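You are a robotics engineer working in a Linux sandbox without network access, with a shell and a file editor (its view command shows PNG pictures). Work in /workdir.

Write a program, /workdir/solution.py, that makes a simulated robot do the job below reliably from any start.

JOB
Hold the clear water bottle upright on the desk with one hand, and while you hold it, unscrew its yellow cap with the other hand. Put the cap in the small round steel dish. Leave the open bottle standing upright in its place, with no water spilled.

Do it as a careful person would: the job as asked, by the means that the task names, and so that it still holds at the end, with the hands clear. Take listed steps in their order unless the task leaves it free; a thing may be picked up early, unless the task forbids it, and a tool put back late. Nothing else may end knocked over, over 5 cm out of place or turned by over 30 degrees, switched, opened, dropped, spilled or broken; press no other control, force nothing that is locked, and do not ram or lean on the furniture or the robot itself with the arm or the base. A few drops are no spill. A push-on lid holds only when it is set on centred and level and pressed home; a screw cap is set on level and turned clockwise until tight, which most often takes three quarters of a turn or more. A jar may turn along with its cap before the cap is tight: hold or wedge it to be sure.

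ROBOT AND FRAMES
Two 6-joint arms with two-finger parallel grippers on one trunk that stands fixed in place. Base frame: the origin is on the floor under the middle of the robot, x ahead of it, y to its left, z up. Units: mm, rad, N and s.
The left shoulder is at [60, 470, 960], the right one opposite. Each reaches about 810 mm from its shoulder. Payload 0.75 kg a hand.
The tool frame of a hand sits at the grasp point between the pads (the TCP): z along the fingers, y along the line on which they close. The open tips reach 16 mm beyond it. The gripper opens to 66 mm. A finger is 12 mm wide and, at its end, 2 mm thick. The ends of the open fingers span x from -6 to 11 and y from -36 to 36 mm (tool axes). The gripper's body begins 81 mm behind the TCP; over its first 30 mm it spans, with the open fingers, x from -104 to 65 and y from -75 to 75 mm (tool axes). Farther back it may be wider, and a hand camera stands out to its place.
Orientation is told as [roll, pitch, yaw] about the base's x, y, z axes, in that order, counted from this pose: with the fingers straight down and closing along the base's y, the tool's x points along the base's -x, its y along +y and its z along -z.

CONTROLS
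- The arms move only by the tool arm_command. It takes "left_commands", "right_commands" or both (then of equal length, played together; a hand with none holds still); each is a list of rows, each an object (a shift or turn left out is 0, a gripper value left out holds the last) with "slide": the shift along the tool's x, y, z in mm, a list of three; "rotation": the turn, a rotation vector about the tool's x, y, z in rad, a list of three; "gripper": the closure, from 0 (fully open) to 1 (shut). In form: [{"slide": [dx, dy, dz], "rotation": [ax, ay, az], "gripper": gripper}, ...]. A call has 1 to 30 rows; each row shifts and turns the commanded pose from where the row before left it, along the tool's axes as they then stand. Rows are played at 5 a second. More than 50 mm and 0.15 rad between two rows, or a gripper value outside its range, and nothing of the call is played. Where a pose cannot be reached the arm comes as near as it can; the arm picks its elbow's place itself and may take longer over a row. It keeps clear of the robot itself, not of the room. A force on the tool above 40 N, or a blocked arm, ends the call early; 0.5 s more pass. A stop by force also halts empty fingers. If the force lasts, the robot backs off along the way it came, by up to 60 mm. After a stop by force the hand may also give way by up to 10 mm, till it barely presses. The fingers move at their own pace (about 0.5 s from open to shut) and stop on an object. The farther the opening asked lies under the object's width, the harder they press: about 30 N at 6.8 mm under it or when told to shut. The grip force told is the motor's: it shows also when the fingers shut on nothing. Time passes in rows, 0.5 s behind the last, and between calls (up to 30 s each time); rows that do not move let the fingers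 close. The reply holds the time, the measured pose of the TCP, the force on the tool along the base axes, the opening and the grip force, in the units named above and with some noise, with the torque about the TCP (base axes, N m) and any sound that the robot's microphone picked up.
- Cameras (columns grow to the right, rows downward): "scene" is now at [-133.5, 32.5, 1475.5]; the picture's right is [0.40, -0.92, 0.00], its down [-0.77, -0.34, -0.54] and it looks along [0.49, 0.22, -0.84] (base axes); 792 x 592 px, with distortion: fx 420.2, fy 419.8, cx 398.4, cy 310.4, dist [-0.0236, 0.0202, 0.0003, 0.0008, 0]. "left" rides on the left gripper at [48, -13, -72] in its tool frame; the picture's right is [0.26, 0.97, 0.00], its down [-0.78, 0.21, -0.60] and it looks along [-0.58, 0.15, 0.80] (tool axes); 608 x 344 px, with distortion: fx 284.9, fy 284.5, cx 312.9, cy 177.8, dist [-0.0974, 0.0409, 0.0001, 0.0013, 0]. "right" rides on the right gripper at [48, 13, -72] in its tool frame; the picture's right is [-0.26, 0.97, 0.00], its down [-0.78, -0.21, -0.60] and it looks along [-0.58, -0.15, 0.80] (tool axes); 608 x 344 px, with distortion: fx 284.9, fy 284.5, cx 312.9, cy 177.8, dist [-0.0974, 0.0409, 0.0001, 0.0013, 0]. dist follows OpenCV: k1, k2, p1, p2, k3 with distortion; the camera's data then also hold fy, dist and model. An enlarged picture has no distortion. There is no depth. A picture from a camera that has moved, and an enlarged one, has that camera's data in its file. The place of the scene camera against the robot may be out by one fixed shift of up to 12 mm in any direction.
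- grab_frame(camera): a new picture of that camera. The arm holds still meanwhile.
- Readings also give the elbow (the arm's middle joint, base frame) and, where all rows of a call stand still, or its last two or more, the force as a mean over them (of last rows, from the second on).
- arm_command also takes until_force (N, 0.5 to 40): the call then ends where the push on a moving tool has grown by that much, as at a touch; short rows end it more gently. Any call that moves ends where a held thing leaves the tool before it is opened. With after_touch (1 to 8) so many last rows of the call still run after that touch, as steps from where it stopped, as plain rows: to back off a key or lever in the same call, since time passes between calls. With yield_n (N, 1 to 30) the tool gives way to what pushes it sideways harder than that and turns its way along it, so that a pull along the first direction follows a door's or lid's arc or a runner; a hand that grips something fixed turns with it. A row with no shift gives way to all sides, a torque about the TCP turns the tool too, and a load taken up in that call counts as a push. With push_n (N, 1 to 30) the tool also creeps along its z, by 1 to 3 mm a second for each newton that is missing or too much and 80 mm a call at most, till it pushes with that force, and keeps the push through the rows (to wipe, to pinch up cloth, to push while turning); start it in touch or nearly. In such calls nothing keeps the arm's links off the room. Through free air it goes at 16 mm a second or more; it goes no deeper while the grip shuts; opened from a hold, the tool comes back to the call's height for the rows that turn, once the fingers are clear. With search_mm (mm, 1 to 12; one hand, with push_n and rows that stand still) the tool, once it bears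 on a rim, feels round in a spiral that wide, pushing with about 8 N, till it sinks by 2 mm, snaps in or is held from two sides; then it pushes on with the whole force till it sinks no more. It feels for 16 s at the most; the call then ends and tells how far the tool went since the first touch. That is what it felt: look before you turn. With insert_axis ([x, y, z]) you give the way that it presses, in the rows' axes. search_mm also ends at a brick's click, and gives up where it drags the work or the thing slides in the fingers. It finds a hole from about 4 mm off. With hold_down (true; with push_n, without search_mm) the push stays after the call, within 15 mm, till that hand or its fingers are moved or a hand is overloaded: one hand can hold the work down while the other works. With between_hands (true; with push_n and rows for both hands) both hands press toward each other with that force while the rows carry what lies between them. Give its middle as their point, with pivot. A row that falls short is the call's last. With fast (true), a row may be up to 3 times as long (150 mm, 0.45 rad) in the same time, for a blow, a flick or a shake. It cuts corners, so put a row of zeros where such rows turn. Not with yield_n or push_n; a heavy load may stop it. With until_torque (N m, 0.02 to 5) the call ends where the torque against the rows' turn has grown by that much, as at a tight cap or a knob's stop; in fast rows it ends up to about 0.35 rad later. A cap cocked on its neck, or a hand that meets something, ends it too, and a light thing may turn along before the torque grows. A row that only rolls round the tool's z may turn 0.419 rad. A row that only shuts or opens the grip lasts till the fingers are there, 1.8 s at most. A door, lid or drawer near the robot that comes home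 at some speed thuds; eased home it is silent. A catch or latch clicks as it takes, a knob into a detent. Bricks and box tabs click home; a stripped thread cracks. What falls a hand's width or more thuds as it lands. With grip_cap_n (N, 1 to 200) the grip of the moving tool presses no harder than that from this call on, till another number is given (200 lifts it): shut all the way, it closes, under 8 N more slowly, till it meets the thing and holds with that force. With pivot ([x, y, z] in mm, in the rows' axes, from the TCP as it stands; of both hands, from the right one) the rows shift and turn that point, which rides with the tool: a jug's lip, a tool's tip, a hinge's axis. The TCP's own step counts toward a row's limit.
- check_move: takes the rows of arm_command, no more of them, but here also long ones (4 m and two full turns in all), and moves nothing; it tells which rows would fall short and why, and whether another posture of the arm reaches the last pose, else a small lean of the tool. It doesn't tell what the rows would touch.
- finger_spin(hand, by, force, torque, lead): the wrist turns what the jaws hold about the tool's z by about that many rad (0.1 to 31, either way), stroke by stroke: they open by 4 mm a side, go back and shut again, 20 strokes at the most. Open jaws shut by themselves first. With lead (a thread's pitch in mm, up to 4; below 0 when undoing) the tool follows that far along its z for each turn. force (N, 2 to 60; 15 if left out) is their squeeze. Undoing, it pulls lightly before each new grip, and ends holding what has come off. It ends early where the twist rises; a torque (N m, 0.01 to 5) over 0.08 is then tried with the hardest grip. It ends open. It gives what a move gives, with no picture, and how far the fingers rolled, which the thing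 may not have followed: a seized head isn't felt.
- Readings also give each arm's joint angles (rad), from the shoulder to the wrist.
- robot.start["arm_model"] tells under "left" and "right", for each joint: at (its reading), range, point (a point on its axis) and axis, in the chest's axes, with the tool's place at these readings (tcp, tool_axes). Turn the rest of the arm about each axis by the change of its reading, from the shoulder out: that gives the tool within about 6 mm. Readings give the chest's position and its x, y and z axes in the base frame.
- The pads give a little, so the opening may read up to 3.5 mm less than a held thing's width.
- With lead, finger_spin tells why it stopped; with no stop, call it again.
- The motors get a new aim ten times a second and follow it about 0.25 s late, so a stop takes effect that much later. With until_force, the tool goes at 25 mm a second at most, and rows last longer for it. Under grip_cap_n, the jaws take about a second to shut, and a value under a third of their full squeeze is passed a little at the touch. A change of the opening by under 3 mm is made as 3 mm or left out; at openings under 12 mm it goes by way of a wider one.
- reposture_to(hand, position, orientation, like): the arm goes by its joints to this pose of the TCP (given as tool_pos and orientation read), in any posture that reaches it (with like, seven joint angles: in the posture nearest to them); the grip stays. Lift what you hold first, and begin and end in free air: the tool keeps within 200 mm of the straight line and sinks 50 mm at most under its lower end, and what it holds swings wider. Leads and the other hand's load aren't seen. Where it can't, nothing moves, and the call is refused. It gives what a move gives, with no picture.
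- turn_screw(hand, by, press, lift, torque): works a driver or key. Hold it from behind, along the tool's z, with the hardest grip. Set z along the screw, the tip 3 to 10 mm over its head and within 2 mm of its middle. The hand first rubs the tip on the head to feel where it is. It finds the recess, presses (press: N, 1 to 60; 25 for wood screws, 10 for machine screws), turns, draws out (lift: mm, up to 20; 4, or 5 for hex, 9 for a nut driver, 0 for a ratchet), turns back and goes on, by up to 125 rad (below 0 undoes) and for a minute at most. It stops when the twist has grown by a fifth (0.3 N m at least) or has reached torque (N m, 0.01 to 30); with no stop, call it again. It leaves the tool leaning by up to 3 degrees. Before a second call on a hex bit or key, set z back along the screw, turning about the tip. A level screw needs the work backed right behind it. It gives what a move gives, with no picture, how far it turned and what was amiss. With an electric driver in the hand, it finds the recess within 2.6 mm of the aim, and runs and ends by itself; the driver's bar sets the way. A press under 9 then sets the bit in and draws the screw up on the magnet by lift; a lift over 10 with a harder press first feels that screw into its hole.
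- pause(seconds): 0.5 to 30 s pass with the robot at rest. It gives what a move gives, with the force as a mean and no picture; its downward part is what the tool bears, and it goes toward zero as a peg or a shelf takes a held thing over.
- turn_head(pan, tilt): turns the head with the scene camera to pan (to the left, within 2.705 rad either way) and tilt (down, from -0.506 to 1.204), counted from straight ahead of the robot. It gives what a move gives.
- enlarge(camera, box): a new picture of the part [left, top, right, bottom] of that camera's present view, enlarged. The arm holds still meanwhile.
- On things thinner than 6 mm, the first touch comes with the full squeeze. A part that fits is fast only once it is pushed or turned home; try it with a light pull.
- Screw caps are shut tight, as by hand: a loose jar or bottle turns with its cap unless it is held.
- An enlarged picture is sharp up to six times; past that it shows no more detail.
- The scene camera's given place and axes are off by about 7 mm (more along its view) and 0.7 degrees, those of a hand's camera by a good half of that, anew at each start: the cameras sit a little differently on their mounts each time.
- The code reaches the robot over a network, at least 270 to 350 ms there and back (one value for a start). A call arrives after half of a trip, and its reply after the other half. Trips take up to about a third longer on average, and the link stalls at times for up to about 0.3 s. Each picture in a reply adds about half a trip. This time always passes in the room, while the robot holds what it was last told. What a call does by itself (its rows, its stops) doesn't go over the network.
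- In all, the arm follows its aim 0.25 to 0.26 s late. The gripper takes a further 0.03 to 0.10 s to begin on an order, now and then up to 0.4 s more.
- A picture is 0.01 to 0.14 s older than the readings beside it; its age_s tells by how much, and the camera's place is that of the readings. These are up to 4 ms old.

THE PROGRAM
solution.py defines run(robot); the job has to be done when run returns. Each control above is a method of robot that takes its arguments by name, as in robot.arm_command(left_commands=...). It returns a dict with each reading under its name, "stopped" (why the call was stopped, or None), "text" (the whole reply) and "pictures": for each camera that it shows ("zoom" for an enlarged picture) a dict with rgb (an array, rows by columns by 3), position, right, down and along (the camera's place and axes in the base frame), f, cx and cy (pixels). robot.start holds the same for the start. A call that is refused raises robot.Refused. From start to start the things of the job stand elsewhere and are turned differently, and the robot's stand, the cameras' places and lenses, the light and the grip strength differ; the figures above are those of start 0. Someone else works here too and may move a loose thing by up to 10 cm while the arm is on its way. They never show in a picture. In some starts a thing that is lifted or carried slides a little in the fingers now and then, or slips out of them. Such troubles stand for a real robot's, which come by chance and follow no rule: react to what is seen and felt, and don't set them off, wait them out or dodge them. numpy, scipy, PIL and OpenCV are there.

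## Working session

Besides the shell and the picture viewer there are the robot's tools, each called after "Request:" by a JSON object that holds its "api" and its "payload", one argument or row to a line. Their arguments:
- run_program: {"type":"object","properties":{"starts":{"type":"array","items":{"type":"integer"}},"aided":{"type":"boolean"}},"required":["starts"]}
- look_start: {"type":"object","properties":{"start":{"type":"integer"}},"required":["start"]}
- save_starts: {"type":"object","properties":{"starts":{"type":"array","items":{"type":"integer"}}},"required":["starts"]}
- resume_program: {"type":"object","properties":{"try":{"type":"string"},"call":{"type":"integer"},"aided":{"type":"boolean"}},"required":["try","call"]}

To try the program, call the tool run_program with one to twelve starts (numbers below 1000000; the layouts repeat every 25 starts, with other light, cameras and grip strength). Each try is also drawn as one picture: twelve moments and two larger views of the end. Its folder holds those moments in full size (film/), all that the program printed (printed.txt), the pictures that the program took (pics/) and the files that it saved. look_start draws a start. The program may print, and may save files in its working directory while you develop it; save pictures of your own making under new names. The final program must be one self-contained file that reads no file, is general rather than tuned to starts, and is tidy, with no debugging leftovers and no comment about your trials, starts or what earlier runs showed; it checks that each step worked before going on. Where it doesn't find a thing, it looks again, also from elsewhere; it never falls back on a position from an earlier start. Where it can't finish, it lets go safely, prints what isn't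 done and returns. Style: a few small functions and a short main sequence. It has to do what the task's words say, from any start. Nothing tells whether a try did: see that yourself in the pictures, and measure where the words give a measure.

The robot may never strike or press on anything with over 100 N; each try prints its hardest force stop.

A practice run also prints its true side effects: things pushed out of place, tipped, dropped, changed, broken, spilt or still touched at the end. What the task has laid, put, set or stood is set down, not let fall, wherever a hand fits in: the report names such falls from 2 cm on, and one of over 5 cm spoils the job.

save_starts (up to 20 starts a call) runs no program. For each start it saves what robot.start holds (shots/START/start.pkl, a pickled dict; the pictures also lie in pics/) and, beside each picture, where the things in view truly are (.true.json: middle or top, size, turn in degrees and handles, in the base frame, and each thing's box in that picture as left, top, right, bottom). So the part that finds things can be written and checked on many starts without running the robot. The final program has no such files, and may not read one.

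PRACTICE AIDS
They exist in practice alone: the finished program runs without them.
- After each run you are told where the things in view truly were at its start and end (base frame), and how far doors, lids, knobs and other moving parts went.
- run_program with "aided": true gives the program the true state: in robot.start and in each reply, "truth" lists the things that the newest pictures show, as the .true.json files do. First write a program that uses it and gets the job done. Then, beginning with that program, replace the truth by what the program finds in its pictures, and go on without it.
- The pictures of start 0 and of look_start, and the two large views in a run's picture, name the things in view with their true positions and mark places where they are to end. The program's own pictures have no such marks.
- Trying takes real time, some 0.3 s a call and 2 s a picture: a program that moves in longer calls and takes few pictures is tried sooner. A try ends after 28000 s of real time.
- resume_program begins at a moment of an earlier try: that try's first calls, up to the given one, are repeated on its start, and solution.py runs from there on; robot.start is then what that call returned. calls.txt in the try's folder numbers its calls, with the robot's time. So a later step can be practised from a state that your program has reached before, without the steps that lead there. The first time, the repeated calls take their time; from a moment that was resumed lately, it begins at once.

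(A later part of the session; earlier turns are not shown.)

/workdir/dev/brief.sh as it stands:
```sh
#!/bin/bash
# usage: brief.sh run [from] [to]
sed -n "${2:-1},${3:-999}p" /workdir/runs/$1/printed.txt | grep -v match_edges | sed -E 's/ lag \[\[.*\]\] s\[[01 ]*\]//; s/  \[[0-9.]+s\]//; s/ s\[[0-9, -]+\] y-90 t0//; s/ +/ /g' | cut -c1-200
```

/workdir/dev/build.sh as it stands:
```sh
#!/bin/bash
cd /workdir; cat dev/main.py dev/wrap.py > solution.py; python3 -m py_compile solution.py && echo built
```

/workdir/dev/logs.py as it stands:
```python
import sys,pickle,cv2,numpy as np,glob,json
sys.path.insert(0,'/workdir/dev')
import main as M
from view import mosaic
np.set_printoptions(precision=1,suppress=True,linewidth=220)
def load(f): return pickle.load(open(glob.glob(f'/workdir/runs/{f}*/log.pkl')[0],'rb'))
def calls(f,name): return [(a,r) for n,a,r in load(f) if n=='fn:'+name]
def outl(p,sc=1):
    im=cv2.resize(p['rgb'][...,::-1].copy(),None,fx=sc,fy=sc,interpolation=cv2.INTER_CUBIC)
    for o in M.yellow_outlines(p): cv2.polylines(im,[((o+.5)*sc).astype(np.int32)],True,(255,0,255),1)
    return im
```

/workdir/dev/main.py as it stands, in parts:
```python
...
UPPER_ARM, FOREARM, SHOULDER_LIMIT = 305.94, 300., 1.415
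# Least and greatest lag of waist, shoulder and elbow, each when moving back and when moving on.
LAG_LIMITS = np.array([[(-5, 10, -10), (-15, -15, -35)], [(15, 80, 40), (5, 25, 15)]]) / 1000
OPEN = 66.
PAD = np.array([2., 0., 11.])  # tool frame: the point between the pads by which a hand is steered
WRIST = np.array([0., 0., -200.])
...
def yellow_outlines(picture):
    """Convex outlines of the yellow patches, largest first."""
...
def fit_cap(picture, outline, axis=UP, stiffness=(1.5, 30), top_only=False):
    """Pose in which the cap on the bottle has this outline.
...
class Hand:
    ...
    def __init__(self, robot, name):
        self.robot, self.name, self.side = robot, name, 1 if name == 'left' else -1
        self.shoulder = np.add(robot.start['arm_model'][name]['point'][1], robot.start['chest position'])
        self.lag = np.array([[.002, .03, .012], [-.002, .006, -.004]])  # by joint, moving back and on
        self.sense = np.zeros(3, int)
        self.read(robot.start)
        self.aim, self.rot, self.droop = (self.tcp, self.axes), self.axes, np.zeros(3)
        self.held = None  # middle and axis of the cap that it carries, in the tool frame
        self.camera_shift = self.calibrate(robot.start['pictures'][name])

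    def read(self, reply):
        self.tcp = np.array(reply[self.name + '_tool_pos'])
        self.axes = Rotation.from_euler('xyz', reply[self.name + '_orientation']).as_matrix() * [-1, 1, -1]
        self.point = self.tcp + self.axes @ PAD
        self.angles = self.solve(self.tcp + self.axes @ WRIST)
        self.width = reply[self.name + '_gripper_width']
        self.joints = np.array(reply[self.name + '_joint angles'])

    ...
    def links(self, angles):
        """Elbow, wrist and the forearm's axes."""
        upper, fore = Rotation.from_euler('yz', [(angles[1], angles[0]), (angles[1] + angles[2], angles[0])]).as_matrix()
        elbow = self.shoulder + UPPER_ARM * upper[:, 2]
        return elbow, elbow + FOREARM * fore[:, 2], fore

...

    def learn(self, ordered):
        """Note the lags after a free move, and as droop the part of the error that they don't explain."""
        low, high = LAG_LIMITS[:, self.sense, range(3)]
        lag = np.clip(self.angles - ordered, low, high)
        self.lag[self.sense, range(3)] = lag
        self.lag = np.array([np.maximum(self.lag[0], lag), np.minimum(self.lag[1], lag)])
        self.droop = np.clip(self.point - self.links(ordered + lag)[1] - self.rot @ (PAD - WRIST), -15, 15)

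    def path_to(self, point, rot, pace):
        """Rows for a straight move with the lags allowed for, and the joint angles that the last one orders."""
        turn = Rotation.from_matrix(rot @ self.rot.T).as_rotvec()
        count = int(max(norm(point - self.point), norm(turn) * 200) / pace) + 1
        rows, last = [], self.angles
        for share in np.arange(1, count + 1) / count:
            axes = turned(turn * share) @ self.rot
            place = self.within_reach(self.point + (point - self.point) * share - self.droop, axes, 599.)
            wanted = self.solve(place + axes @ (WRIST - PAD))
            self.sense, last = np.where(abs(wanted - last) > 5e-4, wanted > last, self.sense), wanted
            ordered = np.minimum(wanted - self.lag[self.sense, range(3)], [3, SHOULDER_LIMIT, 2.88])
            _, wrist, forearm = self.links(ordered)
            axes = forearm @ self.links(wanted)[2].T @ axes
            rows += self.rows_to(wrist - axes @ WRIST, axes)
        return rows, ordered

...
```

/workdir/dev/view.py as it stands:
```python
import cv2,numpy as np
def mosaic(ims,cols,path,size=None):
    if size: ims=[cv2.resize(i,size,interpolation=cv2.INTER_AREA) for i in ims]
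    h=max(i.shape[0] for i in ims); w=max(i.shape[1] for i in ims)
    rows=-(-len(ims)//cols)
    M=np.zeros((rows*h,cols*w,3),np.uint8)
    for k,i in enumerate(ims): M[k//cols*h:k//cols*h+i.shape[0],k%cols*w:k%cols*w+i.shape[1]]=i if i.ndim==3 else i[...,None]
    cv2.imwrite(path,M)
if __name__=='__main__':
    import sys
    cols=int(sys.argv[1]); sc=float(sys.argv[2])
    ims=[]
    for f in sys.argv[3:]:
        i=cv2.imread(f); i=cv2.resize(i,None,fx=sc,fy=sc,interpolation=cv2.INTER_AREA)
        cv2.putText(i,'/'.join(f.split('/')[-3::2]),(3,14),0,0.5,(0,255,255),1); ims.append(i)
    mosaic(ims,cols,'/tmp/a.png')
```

```bash
cd /workdir && python3 - <<'E'
s=open('dev/main.py').read()
def rep(a,b):
    global s
    assert s.count(a)==1,a
    s=s.replace(a,b)
rep('''# Least and greatest lag of waist, shoulder and elbow, each when moving back and when moving on.
LAG_LIMITS = np.array([[(-5, 10, -10), (-15, -15, -35)], [(15, 80, 40), (5, 25, 15)]]) / 1000
''','''# Usual lag of waist, shoulder and elbow when moving back and when moving on, and how far it may differ.
LAG, LAG_SPREAD = np.array([(.0025, .038, .015), (-.0025, .008, 0)]), np.array([.01, .035, .03])
''')
rep('''        self.lag = np.array([[.002, .03, .012], [-.002, .006, -.004]])  # by joint, moving back and on
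        self.sense = np.zeros(3, int)
''','''        self.lag, self.sense = LAG.copy(), np.zeros(3, int)
''')
a=s.index("    def learn(self"); b=s.index("    def path_to")
s=s[:a]+'''    def learn(self, ordered):
        """After a free move, bring the lags halfway to those just seen, and the droop to the rest of the error."""
        usual = LAG[self.sense, range(3)]
        lag = np.clip(self.angles - ordered, usual - LAG_SPREAD, usual + LAG_SPREAD)
        waist, shoulder, elbow = (lag - self.lag[self.sense, range(3)]) / 2
        self.lag += [0, -elbow / 2, elbow]
        self.lag[self.sense[:2], [0, 1]] += waist, shoulder + elbow / 2
        self.lag[1 - self.sense[:2], [0, 1]] += (1 - 2 * self.sense[:2]) * np.minimum(self.lag[0] - self.lag[1], 0)[:2]
        _, wrist, forearm = self.links(ordered + lag)
        expected = wrist + forearm @ self.links(ordered)[2].T @ self.aim[1] @ (PAD - WRIST)
        self.droop = (self.droop + np.clip(self.point - expected, -15, 15)) / 2

'''+s[b:]
open('dev/main.py','w').write(s)
E
dev/build.sh
```

```text
built
```

```bash
cd /workdir && sed -i '/self.lag\[1 - self.sense\[:2\]/d' dev/main.py && dev/build.sh
```

```text
built
```

Request:
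{"api": "run_program", "payload": {
  "starts": [22,3,10,1,7,11,12,14],
  "aided": true
}}

```text
start 22: the program ran to its end; ended at 214 s after 114 calls; force stops 0; side effects: none; picture: runs/016_start22/film.png
truly, at the start (base frame, mm): water bottle middle [561.0, 76.0, 856.0], turned 22.0 degrees; lid middle [561.0, 76.0, 960.0], turned 22.0 degrees; steel screw dish middle [480.0, -180.0, 760.0], turned -90.0 degrees
truly, at the end (base frame, mm): water bottle middle [563.0, 75.0, 856.0], turned 23.0 degrees
truly, parts that move: new sealing strip length turns from 0 (shut) to 50 (open) degrees: -0 at the start, -0 to -0 on the way, -0 at the end; new sealing strip length turns from 0 (shut) to 50 (open) degrees: 0 at the start, 0 to 0 on the way, 0 at the end; new sealing strip length turns from 0 (shut) to 50 (open) degrees: -0 at the start, -0 to -0 on the way, -0 at the end; new sealing strip length turns from 0 (shut) to 50 (open) degrees: 0 at the start, 0 to 0 on the way, 0 at the end; new sealing strip length turns from 0 (shut) to 50 (open) degrees: -0 at the start, -0 to -0 on the way, -0 at the end; new sealing strip length turns from 0 (shut) to 50 (open) degrees: -0 at the start, -0 to -0 on the way, -0 at the end; rubber sealing strip length turns from 0 (shut) to 50 (open) degrees: -0 at the start, -0 to -0 on the way, -0 at the end; right release button slides from 0 (shut) to 3 (open) mm: -0 at the start, -0 to -0 on the way, -0 at the end
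================================================================================================================================================================================================================================================================================================================================================================================================================================================================================================================================================================================================================================================================================================================================================================================================================================================================================================================================================================================================================================================================================================================================================================================================================================================================================================================================================================================================================================================================================================================================================================================================================================================================================================================================================================================================================================================================================================================================================================================================================================================================================================================================================================================================================================================================================================================================================================================================================================================================================================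===================================================================================================

start 3: the program ran to its end; ended at 169 s after 94 calls; force stops 0; side effects: none; picture: runs/016_start3/film.png
truly, at the start (base frame, mm): water bottle middle [513.0, -73.0, 856.0], turned 25.0 degrees; lid middle [513.0, -73.0, 960.0], turned 25.0 degrees; steel screw dish middle [530.0, -180.0, 760.0], turned -90.0 degrees
truly, at the end (base frame, mm): water bottle middle [510.0, -72.0, 856.0], turned 26.0 degrees
truly, parts that move: new sealing strip length turns from 0 (shut) to 50 (open) degrees: -0 at the start, -0 to -0 on the way, -0 at the end; new sealing strip length turns from 0 (shut) to 50 (open) degrees: -0 at the start, -0 to -0 on the way, -0 at the end; new sealing strip length turns from 0 (shut) to 50 (open) degrees: 0 at the start, 0 to 0 on the way, 0 at the end; new sealing strip length turns from 0 (shut) to 50 (open) degrees: 0 at the start, 0 to 0 on the way, 0 at the end; new sealing strip length turns from 0 (shut) to 50 (open) degrees: -0 at the start, -0 to -0 on the way, -0 at the end; new sealing strip length turns from 0 (shut) to 50 (open) degrees: -0 at the start, -0 to -0 on the way, -0 at the end
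================================================================================================================================================================================================================================================================================================================================================================================================================================================================================================================================================================================================================================================================================================================================================================================================================================================================================================================================================================================================================================================================================================================================================================================================================================================================================================================================================================================================================================================================================================================================================================================================================================================================================================================================================================================================================================================================================================================================================================================================================================================================================================================================================================================================================================================================================================================================================================================================================================================================================================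===================================================================================================

start 10: the program ran to its end; ended at 161 s after 96 calls; force stops 3, the hardest at 40 N; side effects: none; picture: runs/016_start10/film.png
truly, at the start (base frame, mm): water bottle middle [467.0, 70.0, 856.0], turned 1.0 degrees; lid middle [467.0, 70.0, 960.0], turned 1.0 degrees; steel screw dish middle [480.0, -130.0, 760.0], turned -90.0 degrees; new sealing strip length middle [600.0, -58.0, 753.0], turned to 0.0 degrees (shut 0.0, open 50.0); new sealing strip middle [600.0, -100.0, 754.0], turned -90.0 degrees
truly, at the end (base frame, mm): water bottle middle [465.0, 69.0, 856.0], turned 2.0 degrees; lid middle [465.0, 69.0, 963.0], turned -116.0 degrees
truly, parts that move: new sealing strip length turns from 0 (shut) to 50 (open) degrees: 0 at the start, 0 to 0 on the way, 0 at the end; new sealing strip length turns from 0 (shut) to 50 (open) degrees: -0 at the start, -0 to -0 on the way, -0 at the end; new sealing strip length turns from 0 (shut) to 50 (open) degrees: -0 at the start, -0 to -0 on the way, -0 at the end; new sealing strip length turns from 0 (shut) to 50 (open) degrees: 0 at the start, 0 to 0 on the way, 0 at the end; new sealing strip length turns from 0 (shut) to 50 (open) degrees: 0 at the start, 0 to 0 on the way, 0 at the end; new sealing strip length turns from 0 (shut) to 50 (open) degrees: -0 at the start, -0 to -0 on the way, -0 at the end; new sealing strip length turns from 0 (shut) to 50 (open) degrees: -0 at the start, -0 to -0 on the way, -0 at the end
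================================================================================================================================================================================================================================================================================================================================================================================================================================================================================================================================================================================================================================================================================================================================================================================================================================================================================================================================================================================================================================================================================================================================================================================================================================================================================================================================================================================================================================================================================================================================================================================================================================================================================================================================================================================================================================================================================================================================================================================================================================================================================================================================================================================================================================================================================================================================================================================================================================================================================================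===================================================================================================

start 1: the program ran to its end; ended at 73 s after 41 calls; force stops 0; side effects: none; picture: runs/016_start1/film.png
truly, at the start (base frame, mm): water bottle middle [448.0, 3.0, 856.0], turned -51.0 degrees; lid middle [448.0, 3.0, 960.0], turned -51.0 degrees; steel screw dish middle [480.0, -180.0, 760.0], turned -90.0 degrees
truly, at the end (base frame, mm): water bottle middle [449.0, 3.0, 856.0], turned -50.0 degrees
truly, parts that move: new sealing strip length turns from 0 (shut) to 50 (open) degrees: -0 at the start, -0 to -0 on the way, -0 at the end; new sealing strip length turns from 0 (shut) to 50 (open) degrees: -0 at the start, -0 to -0 on the way, -0 at the end; new sealing strip length turns from 0 (shut) to 50 (open) degrees: 0 at the start, 0 to 0 on the way, 0 at the end; new sealing strip length turns from 0 (shut) to 50 (open) degrees: 0 at the start, 0 to 0 on the way, 0 at the end; new sealing strip length turns from 0 (shut) to 50 (open) degrees: -0 at the start, -0 to -0 on the way, -0 at the end; new sealing strip length turns from 0 (shut) to 50 (open) degrees: -0 at the start, -0 to -0 on the way, -0 at the end
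================================================================================================================================================================================================================================================================================================================================================================================================================================================================================================================================================================================================================================================================================================================================================================================================================================================================================================================================================================================================================================================================================================================================================================================================================================================================================================================================================================================================================================================================================================================================================================================================================================================================================================================================================================================================================================================================================================================================================================================================================================================================================================================================================================================================================================================================================================================================================================================================================================================================================================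===================================================================================================

start 7: the program ran to its end; ended at 179 s after 105 calls; force stops 0; side effects: none; picture: runs/016_start7/film.png
truly, at the start (base frame, mm): water bottle middle [478.0, -46.0, 856.0], turned -101.0 degrees; lid middle [478.0, -46.0, 960.0], turned -101.0 degrees; steel screw dish middle [480.0, -180.0, 760.0], turned -90.0 degrees
truly, at the end (base frame, mm): water bottle middle [479.0, -47.0, 856.0], turned -101.0 degrees
truly, parts that move: new sealing strip length turns from 0 (shut) to 50 (open) degrees: -0 at the start, -0 to -0 on the way, -0 at the end; new sealing strip length turns from 0 (shut) to 50 (open) degrees: -0 at the start, -0 to -0 on the way, -0 at the end; new sealing strip length turns from 0 (shut) to 50 (open) degrees: -0 at the start, -0 to -0 on the way, -0 at the end; new sealing strip length turns from 0 (shut) to 50 (open) degrees: 0 at the start, 0 to 0 on the way, 0 at the end; new sealing strip length turns from 0 (shut) to 50 (open) degrees: 0 at the start, 0 to 0 on the way, 0 at the end; new sealing strip length turns from 0 (shut) to 50 (open) degrees: -0 at the start, -0 to -0 on the way, -0 at the end; new sealing strip length turns from 0 (shut) to 50 (open) degrees: -0 at the start, -0 to -0 on the way, -0 at the end
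================================================================================================================================================================================================================================================================================================================================================================================================================================================================================================================================================================================================================================================================================================================================================================================================================================================================================================================================================================================================================================================================================================================================================================================================================================================================================================================================================================================================================================================================================================================================================================================================================================================================================================================================================================================================================================================================================================================================================================================================================================================================================================================================================================================================================================================================================================================================================================================================================================================================================================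===================================================================================================

start 11: the program ran to its end; ended at 160 s after 94 calls; force stops 0; side effects: none; picture: runs/016_start11/film.png
truly, at the start (base frame, mm): water bottle middle [485.0, -81.0, 856.0], turned -130.0 degrees; lid middle [485.0, -81.0, 960.0], turned -130.0 degrees; steel screw dish middle [530.0, -230.0, 760.0], turned -90.0 degrees; new sealing strip length middle [650.0, -242.0, 753.0], turned to 0.0 degrees (shut 0.0, open 50.0); new sealing strip middle [650.0, -200.0, 754.0], turned -90.0 degrees; new sealing strip length middle [650.0, -284.0, 753.0], turned to -0.0 degrees (shut 0.0, open 50.0); new sealing strip length middle [650.0, -158.0, 753.0], turned to 0.0 degrees (shut 0.0, open 50.0); new sealing strip length middle [650.0, -326.0, 753.0], turned to -0.0 degrees (shut 0.0, open 50.0); new sealing strip length middle [650.0, -116.0, 753.0], turned to -0.0 degrees (shut 0.0, open 50.0)
truly, at the end (base frame, mm): water bottle middle [488.0, -81.0, 856.0], turned -132.0 degrees
truly, parts that move: new sealing strip length turns from 0 (shut) to 50 (open) degrees: 0 at the start, 0 to 0 on the way, 0 at the end; new sealing strip length turns from 0 (shut) to 50 (open) degrees: -0 at the start, -0 to -0 on the way, -0 at the end; new sealing strip length turns from 0 (shut) to 50 (open) degrees: 0 at the start, 0 to 0 on the way, 0 at the end; new sealing strip length turns from 0 (shut) to 50 (open) degrees: -0 at the start, -0 to -0 on the way, -0 at the end; new sealing strip length turns from 0 (shut) to 50 (open) degrees: -0 at the start, -0 to -0 on the way, -0 at the end; new sealing strip length turns from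 0 (shut) to 50 (open) degrees: -0 at the start, -0 to -0 on the way, -0 at the end; grey mouse rear side button slides from 0 (shut) to 1 (open) mm: -0 at the start, -0 to -0 on the way, -0 at the end; grey mouse front side button slides from 0 (shut) to 1 (open) mm: -0 at the start, -0 to -0 on the way, -0 at the end
===============================================================================================================================================================================================================================================================================================================================================================================================================================================================================================================================================================================================================================================================================================================================================================================================================================================================================================================================================================================================================================================================================================================================================================================================================================================================================================================================================================================================================================================================================================================================================================================================================================================================================================================================================================================================================================================================================================================================================================================================================================================================================================================================================================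====================================================================================================================================================================================================================================================================================================================================================================================================================================

start 12: the program ran to its end; ended at 184 s after 105 calls; force stops 0; side effects: none; picture: runs/016_start12/film.png
truly, at the start (base frame, mm): water bottle middle [403.0, 34.0, 856.0], turned -17.0 degrees; lid middle [403.0, 34.0, 960.0], turned -17.0 degrees; steel screw dish middle [480.0, -130.0, 760.0], turned -90.0 degrees
truly, at the end (base frame, mm): water bottle middle [403.0, 33.0, 856.0], turned -17.0 degrees
truly, parts that move: new sealing strip length turns from 0 (shut) to 50 (open) degrees: -0 at the start, -0 to -0 on the way, -0 at the end; new sealing strip length turns from 0 (shut) to 50 (open) degrees: -0 at the start, -0 to -0 on the way, -0 at the end; new sealing strip length turns from 0 (shut) to 50 (open) degrees: 0 at the start, 0 to 0 on the way, 0 at the end; new sealing strip length turns from 0 (shut) to 50 (open) degrees: 0 at the start, 0 to 0 on the way, 0 at the end; new sealing strip length turns from 0 (shut) to 50 (open) degrees: -0 at the start, -0 to -0 on the way, -0 at the end; new sealing strip length turns from 0 (shut) to 50 (open) degrees: -0 at the start, -0 to -0 on the way, -0 at the end
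================================================================================================================================================================================================================================================================================================================================================================================================================================================================================================================================================================================================================================================================================================================================================================================================================================================================================================================================================================================================================================================================================================================================================================================================================================================================================================================================================================================================================================================================================================================================================================================================================================================================================================================================================================================================================================================================================================================================================================================================================================================================================================================================================================================================================================================================================================================================================================================================================================================================================================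===================================================================================================

start 14: the program ran to its end; ended at 154 s after 85 calls; force stops 0; side effects: none; picture: runs/016_start14/film.png
truly, at the start (base frame, mm): water bottle middle [424.0, -19.0, 856.0], turned -76.0 degrees; lid middle [424.0, -19.0, 960.0], turned -76.0 degrees; steel screw dish middle [480.0, -130.0, 760.0], turned -90.0 degrees
truly, at the end (base frame, mm): water bottle middle [425.0, -18.0, 856.0], turned -76.0 degrees
truly, parts that move: new sealing strip length turns from 0 (shut) to 50 (open) degrees: -0 at the start, -0 to -0 on the way, -0 at the end; new sealing strip length turns from 0 (shut) to 50 (open) degrees: -0 at the start, -0 to -0 on the way, -0 at the end; new sealing strip length turns from 0 (shut) to 50 (open) degrees: 0 at the start, 0 to 0 on the way, 0 at the end; new sealing strip length turns from 0 (shut) to 50 (open) degrees: 0 at the start, 0 to 0 on the way, 0 at the end; new sealing strip length turns from 0 (shut) to 50 (open) degrees: -0 at the start, -0 to -0 on the way, -0 at the end; new sealing strip length turns from 0 (shut) to 50 (open) degrees: -0 at the start, -0 to -0 on the way, -0 at the end
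================================================================================================================================================================================================================================================================================================================================================================================================================================================================================================================================================================================================================================================================================================================================================================================================================================================================================================================================================================================================================================================================================================================================================================================================================================================================================================================================================================================================================================================================================================================================================================================================================================================================================================================================================================================================================================================================================================================================================================================================================================================================================================================================================================================================================================================================================================================================================================================================================================================================================================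===================================================================================================
```

```bash
cd /workdir && dev/py dev/report.py 016; dev/brief.sh 016_start1 | tail -45; dev/brief.sh 016_start10 | tail -50
```

```text
016_start1 bottle[448.   3.] maxmove 1 maxz 857 tilt 0 yaw 1 dishmove 0 cap-dish [-30. 182. 200.] t0
      l51.4 find_cap? find_cap? find_cap? 
      Not done: the cap isn't seen within reach.
016_start3 bottle[513. -73.] maxmove 3 maxz 857 tilt 1 yaw 1 dishmove 4 cap-dish [3. 6. 0.] t0
      l51.6 r30.2 r30.6 r30.6 com:F r30.2 com:T 
      #74 !! arm_command stopped=stopped in row 6 (right hand): the held thing left the tool; the commanded pose is now the measured one []
      is_:T put:T
016_start7 bottle[478. -46.] maxmove 2 maxz 857 tilt 1 yaw 0 dishmove 1 cap-dish [ 1. -1.  0.] t0
      l53.9 r30.2 r30.7 r30.7 com:F r30.4 com:T is_:T put:T
016_start10 bottle[467.  70.] maxmove 3 maxz 857 tilt 1 yaw 1 dishmove 0 cap-dish [ -9. 197. 203.] t1
      l52.3 r30.6 r30.6 r30.4 
      #86 !! arm_command stopped=stopped in row 4 (right hand): the force on the tool passed its limit at 40 N (the readings are from after the stop); the commanded pose is now
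      
      #87 !! arm_command stopped=stopped in row 3 (right hand): the force on the tool passed its limit at 40 N (the readings are from after the stop); the commanded pose is now
      
      #88 !! arm_command stopped=stopped in row 7 (right hand): the force on the tool passed its limit at 40 N (the readings are from after the stop); the commanded pose is now
      
      Not done: the right arm is blocked.
016_start11 bottle[485. -81.] maxmove 3 maxz 857 tilt 2 yaw 2 dishmove 4 cap-dish [-4. -2.  0.] t0
      l51.6 r30.5 r30.7 r30.8 com:F r30.6 com:T is_:T put:T
016_start12 bottle[403.  34.] maxmove 3 maxz 857 tilt 1 yaw 0 dishmove 0 cap-dish [-6.  2.  0.] t0
      l52.9 find_cap? r30.2 r30.4 r30.7 com:F r30.4 com:T is_:T put:T
016_start14 bottle[424. -19.] maxmove 2 maxz 857 tilt 1 yaw 1 dishmove 1 cap-dish [-2.  0.  0.] t0
      l51.4 r30.6 r30.2 r30.6 com:F r30.6 com:T is_:T put:T
016_start22 bottle[561.  76.] maxmove 2 maxz 857 tilt 1 yaw 1 dishmove 2 cap-dish [ 1. -1.  0.] t0
      r52.4 l30.4 l30.4 l30.4 com:F l30.4 com:T lay[440.6 0. 761.3] r30.4 is_:T put:T
#9 t=17 l move [322.2 140.5 956. ] rot(z=-52,t=81) err [-0.7 0.5 0.3] F[-7.1, 8.3, 8.1] Tz 0.0 w65.9
#10 PIC left w[448, 3, 856] y-51 t0 l[448, 3, 960] y-51 t0
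 find_cap -> Cap([439.5 -12.9 971.7], ax[0.6 0.8], 0.31)
#11 t=20 l move [412.7 69.2 961.7] rot(z=-72,t=83) err [ 0.1 1.1 -1.9] F[-11.7, 6.5, 4.6] Tz 0.33 w65.9
#12 PIC left w[448, 3, 856] y-51 t0 l[448, 3, 960] y-51 t0
 find_cap -> Cap([437.3 -10.3 966.2], ax[-1.2 -0.3], 0.14)
#13 t=22 l move [424.3 29.4 956.2] rot(z=-72,t=83) err [-0.9 -0.4 -0.6] F[-10.2, 11.1, 3.7] Tz -0.31 w65.9
#14 PIC left w[448, 3, 856] y-51 t0 l[448, 3, 960] y-51 t0
 find_cap -> Cap([437.8 -7.5 965.7], ax[-0.4 -0.1], 0.21)
#15 t=24 l move [435.7 -0.9 955.7] rot(z=-72,t=83) err [-0.9 -0.6 -0.1] F[-10.7, 10.8, 3.8] Tz -0.26 w65.9
#16 PIC left w[448, 3, 856] y-51 t0 l[448, 3, 960] y-51 t0
 find_cap -> Cap([438.5 -7.4 965.8], ax[-1.3 -0.6], 0.35)
#17 t=26 l move [445.7 -29.1 955.8] rot(z=-72,t=83) err [ 0.1 0.4 -1. ] F[-11.6, 12.7, 3.4] Tz -0.12 w65.9
#18 PIC left w[448, 3, 856] y-51 t0 l[448, 3, 960] y-51 t0
 find_cap -> Cap([439.4 -6.3 965.3], ax[0.4 0.4], 0.33)
 close_in -> [439.4 -6.3 965.3]
#19 t=29 l move [446.6 -28. 930.3] rot(z=-72,t=83) err [ 1.8 0.9 -1.9] F[1.6, -2.6, 6.1] Tz 0.14 w65.9
#20 t=30 l move [446.6 -28. 930.3] rot(z=-72,t=83) err [-1. -0. -3.1] F[7.5, -6.9, -2.7] Tz 0.26 w65.9
#21 t=31 l move [446.6 -28. 930.3] rot(z=-72,t=83) err [-0.1 0.6 -2.5] F[-5.3, 4.3, -4.5] Tz 0.07 w65.9
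#22 t=32 l move [446.6 -28. 930.3] rot(z=-72,t=83) err [ 0.1 -0.4 -1.6] F[-2.7, 5.5, -5.8] Tz -0.29 w65.9
#23 t=36 l move [446.6 -28. 849.3] rot(z=-72,t=83) err [ 0.2 0.1 -0.3] F[-10.1, 10.4, 8.6] Tz 0.06 w65.9
#24 left grip (0,) {'force': 20} -> w=51.4 F=18.8 at [445.7 -28.9 849.2]
 hold_bottle -> right
#25 t=42 r move [ 415.1 -57.4 1080.5] rot(z=91,t=20) err [ 1.4 -0.9 2.4] F[-18.8, -18.1, -12.0] Tz -0.16 w65.9
#26 t=44 r move [ 434.9 -33.3 1026.4] rot(z=91,t=20) err [-1.4 -0. 0.5] F[-15.2, -14.9, -5.1] Tz 0.11 w65.9
#27 PIC right w[449, 3, 857] y-50 t0 l[449, 3, 960] y-50 t0
 find_cap -> None
#28 t=47 r move [ 417.4 -33.3 1080.5] rot(z=51,t=20) err [ 1.8 2.2 -8.4] F[-5.4, -7.8, -6.0] Tz 0.06 w65.9
#29 t=48 r move [ 425.3 -23.6 1026.4] rot(z=51,t=20) err [ 0.5 1.1 -12.9] F[12.8, 14.6, 8.1] Tz 0.03 w65.9
#30 PIC right w[449, 3, 857] y-50 t0 l[450, 2, 960] y-50 t0
 find_cap -> None
#31 t=51 r move [ 394.1 -40.2 1080.5] rot(z=11,t=20) err [-2.4 -1.2 10.8] F[-12.9, -21.6, -14.2] Tz 0.14 w65.9
#32 t=52 r move [ 413.9 -16. 1026.4] rot(z=11,t=20) err [-1.8 -2. 2.5] F[-5.8, -6.1, 0.1] Tz -0.02 w65.9
#33 PIC right w[449, 3, 857] y-50 t0 l[450, 2, 960] y-50 t0
 find_cap -> None
Not done: the cap isn't seen within reach.
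#34 right grip (66.0,) {} -> w=65.9 F=0.2 at [ 412.1 -18.1 1028.2]
#35 t=56 r move [ 393.4 -47.2 1090. ] rot(z=11,t=20) err [ 2.9 2.2 -7.2] F[0.8, 2.6, -6.7] Tz 0.04 w65.9
#36 t=58 r swing [ 290. -400. 1130.] rot(z=17,t=0) err [ 5.4 2.3 -6. ] F[10.8, 4.4, 5.3] Tz -0.03 w65.9
#37 left grip (66.0,) {} -> w=65.5 F=0.0 at [446.5 -29.4 849.4]
#38 t=64 l move [446.5 -29.4 951. ] rot(z=-72,t=83) err [ 0.2 -1.3 -8.8] F[1.9, -0.7, -9.8] Tz -0.14 w65.5
#39 t=67 l move [418.5 54.1 973. ] rot(z=-72,t=83) err [ 0.4 -0.2 -2. ] F[11.4, -11.0, -6.7] Tz 0.3 w65.5
#40 t=69 l move [ 418.9 53.9 1090. ] rot(z=-72,t=83) err [-0.3 0.4 1.2] F[-0.3, -0.6, -10.0] Tz -0.28 w65.5
#41 t=73 l swing [ 290. 400. 1130.] rot(z=-17,t=0) err [ 3.5 -1.3 -10.1] F[0.9, -1.1, -9.3] Tz 0.07 w65.5
END ====================================================================================================================================================================================================
#56 t=88 r move [468.4 71.8 961.6] rot(z=93,t=49) err [-0.3 -0.2 0. ] F[-25.1, -21.6, 0.7] Tz -0.36 w30.6 CONTACT
#57 right grip (56,) {} -> w=55.6 F=0.1 at [468.1 71.6 961.5]
#58 t=94 r move [470.6 70.3 966.6] rot(z=13,t=49) err [-0.9 1.1 1.9] F[-14.5, -31.3, -4.7] Tz 0.34 w55.6
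#59 t=95 r move [470.6 70.3 966.6] rot(z=13,t=49) err [-0.9 -0.1 -1.3] F[-6.7, -12.9, -0.3] Tz 0.28 w55.6
#60 PIC right w[469, 69, 857] y2 t0 l[469, 68, 961] y81 t0
 find_cap -> Cap([471.9 70.9 969. ], ax[-0.4 0.8], 0.24)
#61 t=97 r move [471.9 70.9 967.3] rot(z=13,t=49) err [-0.2 1. 1.8] F[-15.7, -30.1, -4.8] Tz 0.16 w55.6
#62 t=98 r move [471.9 70.9 967.3] rot(z=13,t=49) err [-0.2 -1. 2.4] F[6.6, 14.8, 0.3] Tz -0.13 w55.6
#63 t=100 r move [471.9 70.9 967.3] rot(z=13,t=49) err [ 0.3 -1. -0.3] F[-12.2, -24.9, -2.2] Tz -0.1 w55.6
#64 PIC right w[469, 69, 857] y2 t0 l[469, 68, 961] y81 t0
 find_cap -> Cap([471.5 70.9 969.2], ax[-0.4 0.8], 0.34)
#65 right grip (0,) {} -> w=30.6 F=33.1 at [472.8 71.2 966.8]
#66 t=106 r move [468.4 71.8 962.5] rot(z=93,t=49) err [ 0.5 -0. -0.3] F[-26.3, -21.7, -0.2] Tz -0.38 w30.6 CONTACT
#67 right grip (56,) {} -> w=55.5 F=0.1 at [468.8 71.8 962.2]
#68 t=113 r move [471.5 70.8 967.5] rot(z=13,t=49) err [ 0.2 1.6 -0. ] F[-14.2, -29.2, -4.1] Tz 0.32 w55.5
#69 PIC right w[469, 68, 857] y2 t1 l[470, 67, 962] y162 t1
 find_cap -> Cap([474.3 69.9 969.9], ax[-0.4 0.7], 0.38)
#70 t=114 r move [474.3 69.8 968.1] rot(z=13,t=49) err [ 0.8 -1.6 -3.3] F[16.0, 31.6, 2.4] Tz 0.02 w55.5
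#71 t=116 r move [474.3 69.8 968.1] rot(z=13,t=49) err [-0.2 -0.3 -2.6] F[5.2, 11.8, -4.2] Tz -0.35 w55.5
#72 t=117 r move [474.3 69.8 968.1] rot(z=13,t=49) err [0.1 0.8 3.3] F[-3.3, -9.1, -7.8] Tz 0.23 w55.5
#73 t=118 r move [474.3 69.8 968.1] rot(z=13,t=49) err [-0.2 0.3 1.7] F[4.0, 5.2, 5.9] Tz 0.05 w55.5
#74 PIC right w[469, 69, 857] y2 t1 l[470, 67, 962] y162 t1
 find_cap -> Cap([470.7 69.4 970.1], ax[-0.4 0.7], 0.33)
#75 t=120 r move [470.8 69.4 968.4] rot(z=13,t=49) err [-0.3 -0.6 -3.3] F[17.9, 33.1, 1.8] Tz 0.01 w55.5
#76 t=122 r move [470.8 69.4 968.4] rot(z=13,t=49) err [-0.6 0.1 1.7] F[8.5, 18.1, -2.3] Tz -0.28 w55.5
#77 PIC right w[469, 69, 857] y2 t1 l[470, 67, 962] y162 t1
 find_cap -> Cap([474.2 69.9 969.9], ax[-0.4 0.7], 0.43)
#78 t=123 r move [474.2 69.9 968.1] rot(z=13,t=49) err [ 1.4 -1.1 1.8] F[-15.2, -29.2, -3.3] Tz -0.19 w55.5
#79 t=125 r move [474.2 69.9 968.1] rot(z=13,t=49) err [ 1.9 -0. 1. ] F[-11.0, -22.3, -2.2] Tz 0.1 w55.5
#80 t=126 r move [474.2 69.9 968.1] rot(z=13,t=49) err [-0.3 -1.4 -0.1] F[-3.8, -9.1, -7.3] Tz 0.27 w55.5
#81 PIC right w[469, 69, 857] y2 t1 l[470, 67, 962] y162 t1
 find_cap -> Cap([473.4 70.1 969.9], ax[-0.4 0.7], 0.33)
#82 right grip (0,) {} -> w=30.4 F=32.9 at [473.2 69.3 967.7]
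#83 t=132 r move [468.4 71.8 963.4] rot(z=93,t=49) err [ 0.1 0.3 -0.3] F[-24.8, -21.5, -0.3] Tz -0.33 w30.4 CONTACT
#84 PIC right w[469, 68, 857] y2 t1 l[471, 67, 963] y-117 t1
 yellow_length -> 31.16
#85 t=135 r move [468.5 72.1 972.1] rot(z=93,t=49) err [ 0.1 -0.6 -9. ] F[-28.1, -24.4, -4.1] Tz -0.32 w30.4 CONTACT
#86 !! arm_command stopped=stopped in row 4 (right hand): the force on the tool passed its limit at 40 N (the readings are from after the stop); the commanded pose is now the measured one []
#87 !! arm_command stopped=stopped in row 3 (right hand): the force on the tool passed its limit at 40 N (the readings are from after the stop); the commanded pose is now the measured one []
#88 !! arm_command stopped=stopped in row 7 (right hand): the force on the tool passed its limit at 40 N (the readings are from after the stop); the commanded pose is now the measured one []
Not done: the right arm is blocked.
#89 right grip (66.0,) {} -> w=66.0 F=0.1 at [469.1 70.8 964.5]
#90 t=144 r move [ 430.8 35.6 1090. ] rot(z=94,t=47) err [-0.6 -1.4 16.2] F[-3.3, -2.2, -10.5] Tz -0.2 w66.0
#91 t=146 r swing [ 290. -400. 1130.] rot(z=17,t=0) err [ 5.6 3. -4.5] F[11.5, 4.4, 7.8] Tz 0.07 w66.0
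#92 left grip (66.0,) {} -> w=66.0 F=0.0 at [483.2 43.9 848.7]
#93 t=152 l move [483.2 43.9 951. ] rot(z=-78,t=83) err [ 0.1 -4. -3.9] F[-0.7, 2.0, -8.9] Tz -0.26 w66.0
#94 t=154 l move [465. 127.3 977.9] rot(z=-78,t=83) err [ 1.3 -1.8 -0. ] F[13.9, -7.8, -6.6] Tz 0.31 w66.0
#95 t=156 l move [ 466.2 125.5 1090. ] rot(z=-78,t=83) err [ 0.7 2.6 -0.3] F[-0.9, 0.4, -9.0] Tz -0.21 w66.0
#96 t=161 l swing [ 290. 400. 1130.] rot(z=-17,t=0) err [ 4.6 -1.5 -5.1] F[10.9, -4.4, 7.6] Tz 0.09 w66.0
END ====================================================================================================================================================================================================
```

View /tmp/a.png

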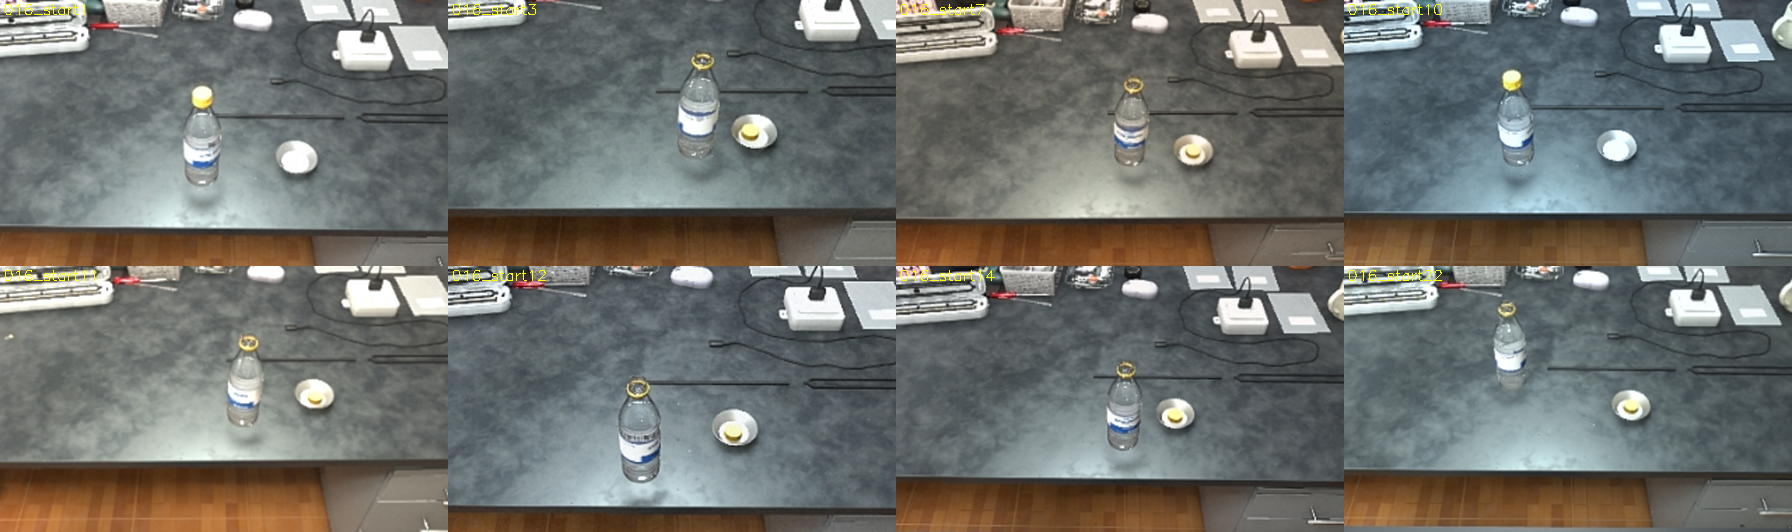

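```bash
cd /workdir && dev/brief.sh 016_start3 | sed -n '/^#6[6-9]/,/^#8[6]/p'; cat > /tmp/t.py <<'E'
from logs import *
ims=[]
for f in ('016_start1/','016_start12'):
  L=pickle.load(open(f'runs/{f}/log.pkl','rb'))
  for n,a,r in L:
    if n=='fn:find_cap' and r is None:
        p=a[0]; ims.append(outl(p,1.2))
        for o in M.yellow_outlines(p)[:4]: c=M.fit_cap(p,o); print(f,c.place,c.misfit,a[1])
mosaic(ims,2,'/tmp/a.png')
E
dev/py /tmp/t.py
```

```text
#66 t=117 r move [514.7 -71.9 993.7] rot(z=85,t=26) err [ 2. -0.8 -1.9] F[-27.2, -18.4, -10.2] Tz -0.08 w30.2
#67 t=118 r move [ 503.8 -81.6 1030. ] rot(z=85,t=26) err [ 0.4 -1.6 1.8] F[12.5, 8.4, -1.0] Tz -0.07 w30.2
 unscrew -> None
#68 t=121 r move [ 482.3 -176.8 1030.9] rot(z=35,t=0) err [ 1.9 -0. -0. ] F[-24.3, -15.3, -12.5] Tz 0.07 w30.2
#69 t=124 r move [ 502.6 -241.1 1030. ] rot(z=76,t=34) err [-0.2 -2.1 4.7] F[19.9, 5.7, 4.9] Tz 0.21 w30.2
#70 t=127 r move [ 502.6 -241.1 863. ] rot(z=76,t=34) err [0.4 1.2 1.1] F[4.2, 0.3, 6.1] Tz 0.29 w30.2
#71 PIC right w[511, -73, 857] y26 t1 l[500, -237, 852] y-2 t8
 find_dish -> [ 536.7 -182.4 755. ]
#72 t=129 r move [ 525.5 -226.2 821. ] rot(z=76,t=34) err [-1.5 -0.2 2.4] F[-15.2, -6.6, 4.7] Tz 0.27 w30.1
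#73 PIC right w[511, -73, 857] y26 t1 l[522, -223, 811] y-2 t8
 find_dish -> [ 536.4 -181.4 753.3]
#74 !! arm_command stopped=stopped in row 6 (right hand): the held thing left the tool; the commanded pose is now the measured one []
#75 t=134 r move [ 535.2 -180.8 785.8] rot(z=76,t=34) err [ 3.3 1.5 12.2] F[17.7, 8.3, -7.4] Tz 0.28 w0.0
#76 t=135 r move [ 535.2 -180.8 785.8] rot(z=76,t=34) err [ 2.5 2.3 11.9] F[5.5, 1.0, 5.1] Tz 0.19 w0.0
#77 t=137 r move [ 535.2 -180.8 785.8] rot(z=76,t=34) err [1.7 0.6 6. ] F[-16.9, -6.9, 3.9] Tz 0.01 w0.0
#78 t=138 r move [ 535.2 -180.8 785.8] rot(z=76,t=34) err [2.2 0.3 4.2] F[-11.5, -4.0, 5.6] Tz 0.27 w0.0
#79 t=139 r move [ 535.2 -180.8 785.8] rot(z=76,t=34) err [ 0.6 -0.2 1.2] F[5.6, 1.1, 4.4] Tz 0.31 w0.0
#80 t=141 r move [ 535.2 -180.8 767.8] rot(z=76,t=34) err [4. 2.3 9.2] F[-9.6, -5.6, 11.2] Tz 0.31 w0.0 CONTACT
#81 right grip (10.0,) {} -> w=9.7 F=0.1 at [ 540.5 -178.5 776.8]
#82 t=145 r move [ 540.5 -178.5 801.8] rot(z=76,t=34) err [3. 1.4 6.2] F[0.2, 1.1, -8.3] Tz -0.25 w10.0
#83 t=146 r move [ 518.2 -252.6 860.6] rot(z=76,t=34) err [0.1 0. 5.1] F[15.9, 4.5, -6.5] Tz -0.27 w10.0
#84 PIC right w[511, -72, 857] y26 t1 l[536, -171, 760] y-3 t0
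 find_dish -> [ 539.7 -180.4 755.7]
 is_in_dish -> True
 put_in_dish -> True
#85 t=150 r move [ 518.2 -252.5 1090. ] rot(z=76,t=34) err [ 0.1 -0.5 1.4] F[-21.4, -5.2, -11.6] Tz -0.1 w10.0
#86 t=152 r swing [ 290. -400. 1130.] rot(z=17,t=0) err [ 5.4 2. -4.7] F[11.9, 2.9, 7.5] Tz 0.06 w10.0
016_start1/ [455.9  19.7 963.6] 2.430765717690527 [439.4  -6.3 965.3]
016_start1/ [452.3  15.4 971.9] 1.676800182534894 [439.4  -6.3 965.3]
016_start1/ [957.2 154.6 963.9] 3.196602227949508 [439.4  -6.3 965.3]
016_start1/ [456.6  19.8 967.7] 1.5483160240074345 [439.4  -6.3 965.3]
016_start1/ [1130.6  251.7  939.8] 2.3856219957549762 [439.4  -6.3 965.3]
016_start12 [401.8  24.5 974.4] 1.5948797085241118 [412.1  38.  971.3]
016_start12 [1224.5  403.7  834.9] 2.5853476121923986 [412.1  38.  971.3]
```

View /tmp/a.png

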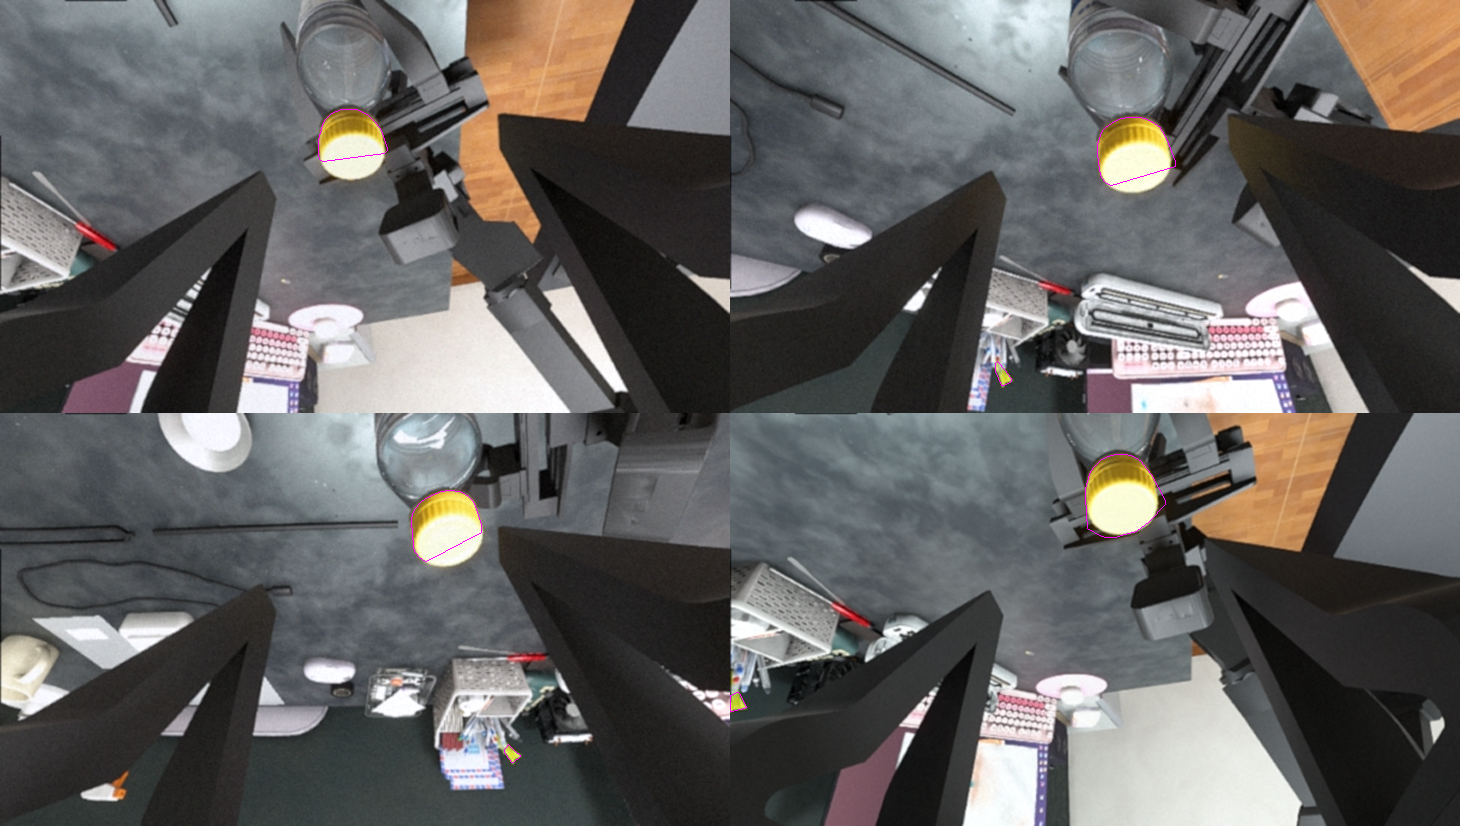

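```bash
cd /workdir && cat > /tmp/t.py <<'E'
from logs import *
ims=[]
np.set_printoptions(linewidth=250)
for f in ('016_start1/','016_start12'):
  L=pickle.load(open(f'runs/{f}/log.pkl','rb'))
  for n,a,r in L:
    if n=='fn:find_cap' and r is None:
        p=a[0]; o=M.yellow_outlines(p)[0]; u,v=o.mean(0).astype(int)
        ims.append(cv2.resize(p['rgb'][max(v-45,0):v+55,u-50:u+50,::-1],(440,440),interpolation=cv2.INTER_NEAREST))
        b=cv2.GaussianBlur(p['rgb'],(0,0),.8)
        print(f,' '.join('%d/%d/%d'%tuple(c) for c in b[v-12:v+48:4,u]))
        if f.endswith('12'): print(' '.join('%d/%d/%d'%tuple(c) for c in b[v+0,u+20:u+44:2]))
mosaic(ims,4,'/tmp/a.png')
E
dev/py /tmp/t.py; ls dev /tmp/t*.py
```

```text
016_start1/ 150/118/32 145/110/26 150/114/23 195/160/45 247/243/196 244/245/226 246/247/227 243/245/226 244/244/223 244/245/226 246/245/226 242/242/222 247/247/227 192/181/152 91/89/84
016_start1/ 177/138/35 160/122/23 165/127/23 207/169/41 254/247/178 254/254/228 254/254/223 252/252/222 253/254/224 252/251/221 254/255/224 253/253/221 253/255/223 253/252/220 131/127/113
016_start1/ 233/199/57 235/193/44 242/206/58 252/240/131 250/249/228 250/250/223 249/250/231 250/250/236 250/251/233 249/251/229 249/249/227 252/252/230 251/251/238 226/225/200 125/124/120
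016_start12 144/112/24 179/146/33 248/235/127 252/254/215 252/254/215 251/254/217 250/253/216 250/253/215 249/252/216 250/251/215 250/252/215 249/251/214 250/251/211 89/80/44 98/98/95
254/254/211 254/250/183 251/241/141 239/219/90 235/205/69 211/182/73 131/118/73 108/106/100 120/122/123 124/127/129 124/129/131 124/129/131
/tmp/t.py
/tmp/t1.py
/tmp/t10.py
/tmp/t2.py
/tmp/t3.py
/tmp/t4.py
/tmp/t5.py
/tmp/t6.py
/tmp/t7.py
/tmp/t8.py
/tmp/t9.py

dev:
brief.sh
build.sh
common.py
exp1.py
joints.py
logs.py
main.py
main_v13.py
main_v14.py
old
plot.py
py
report.py
view.py
vis.py
wrap.py
```

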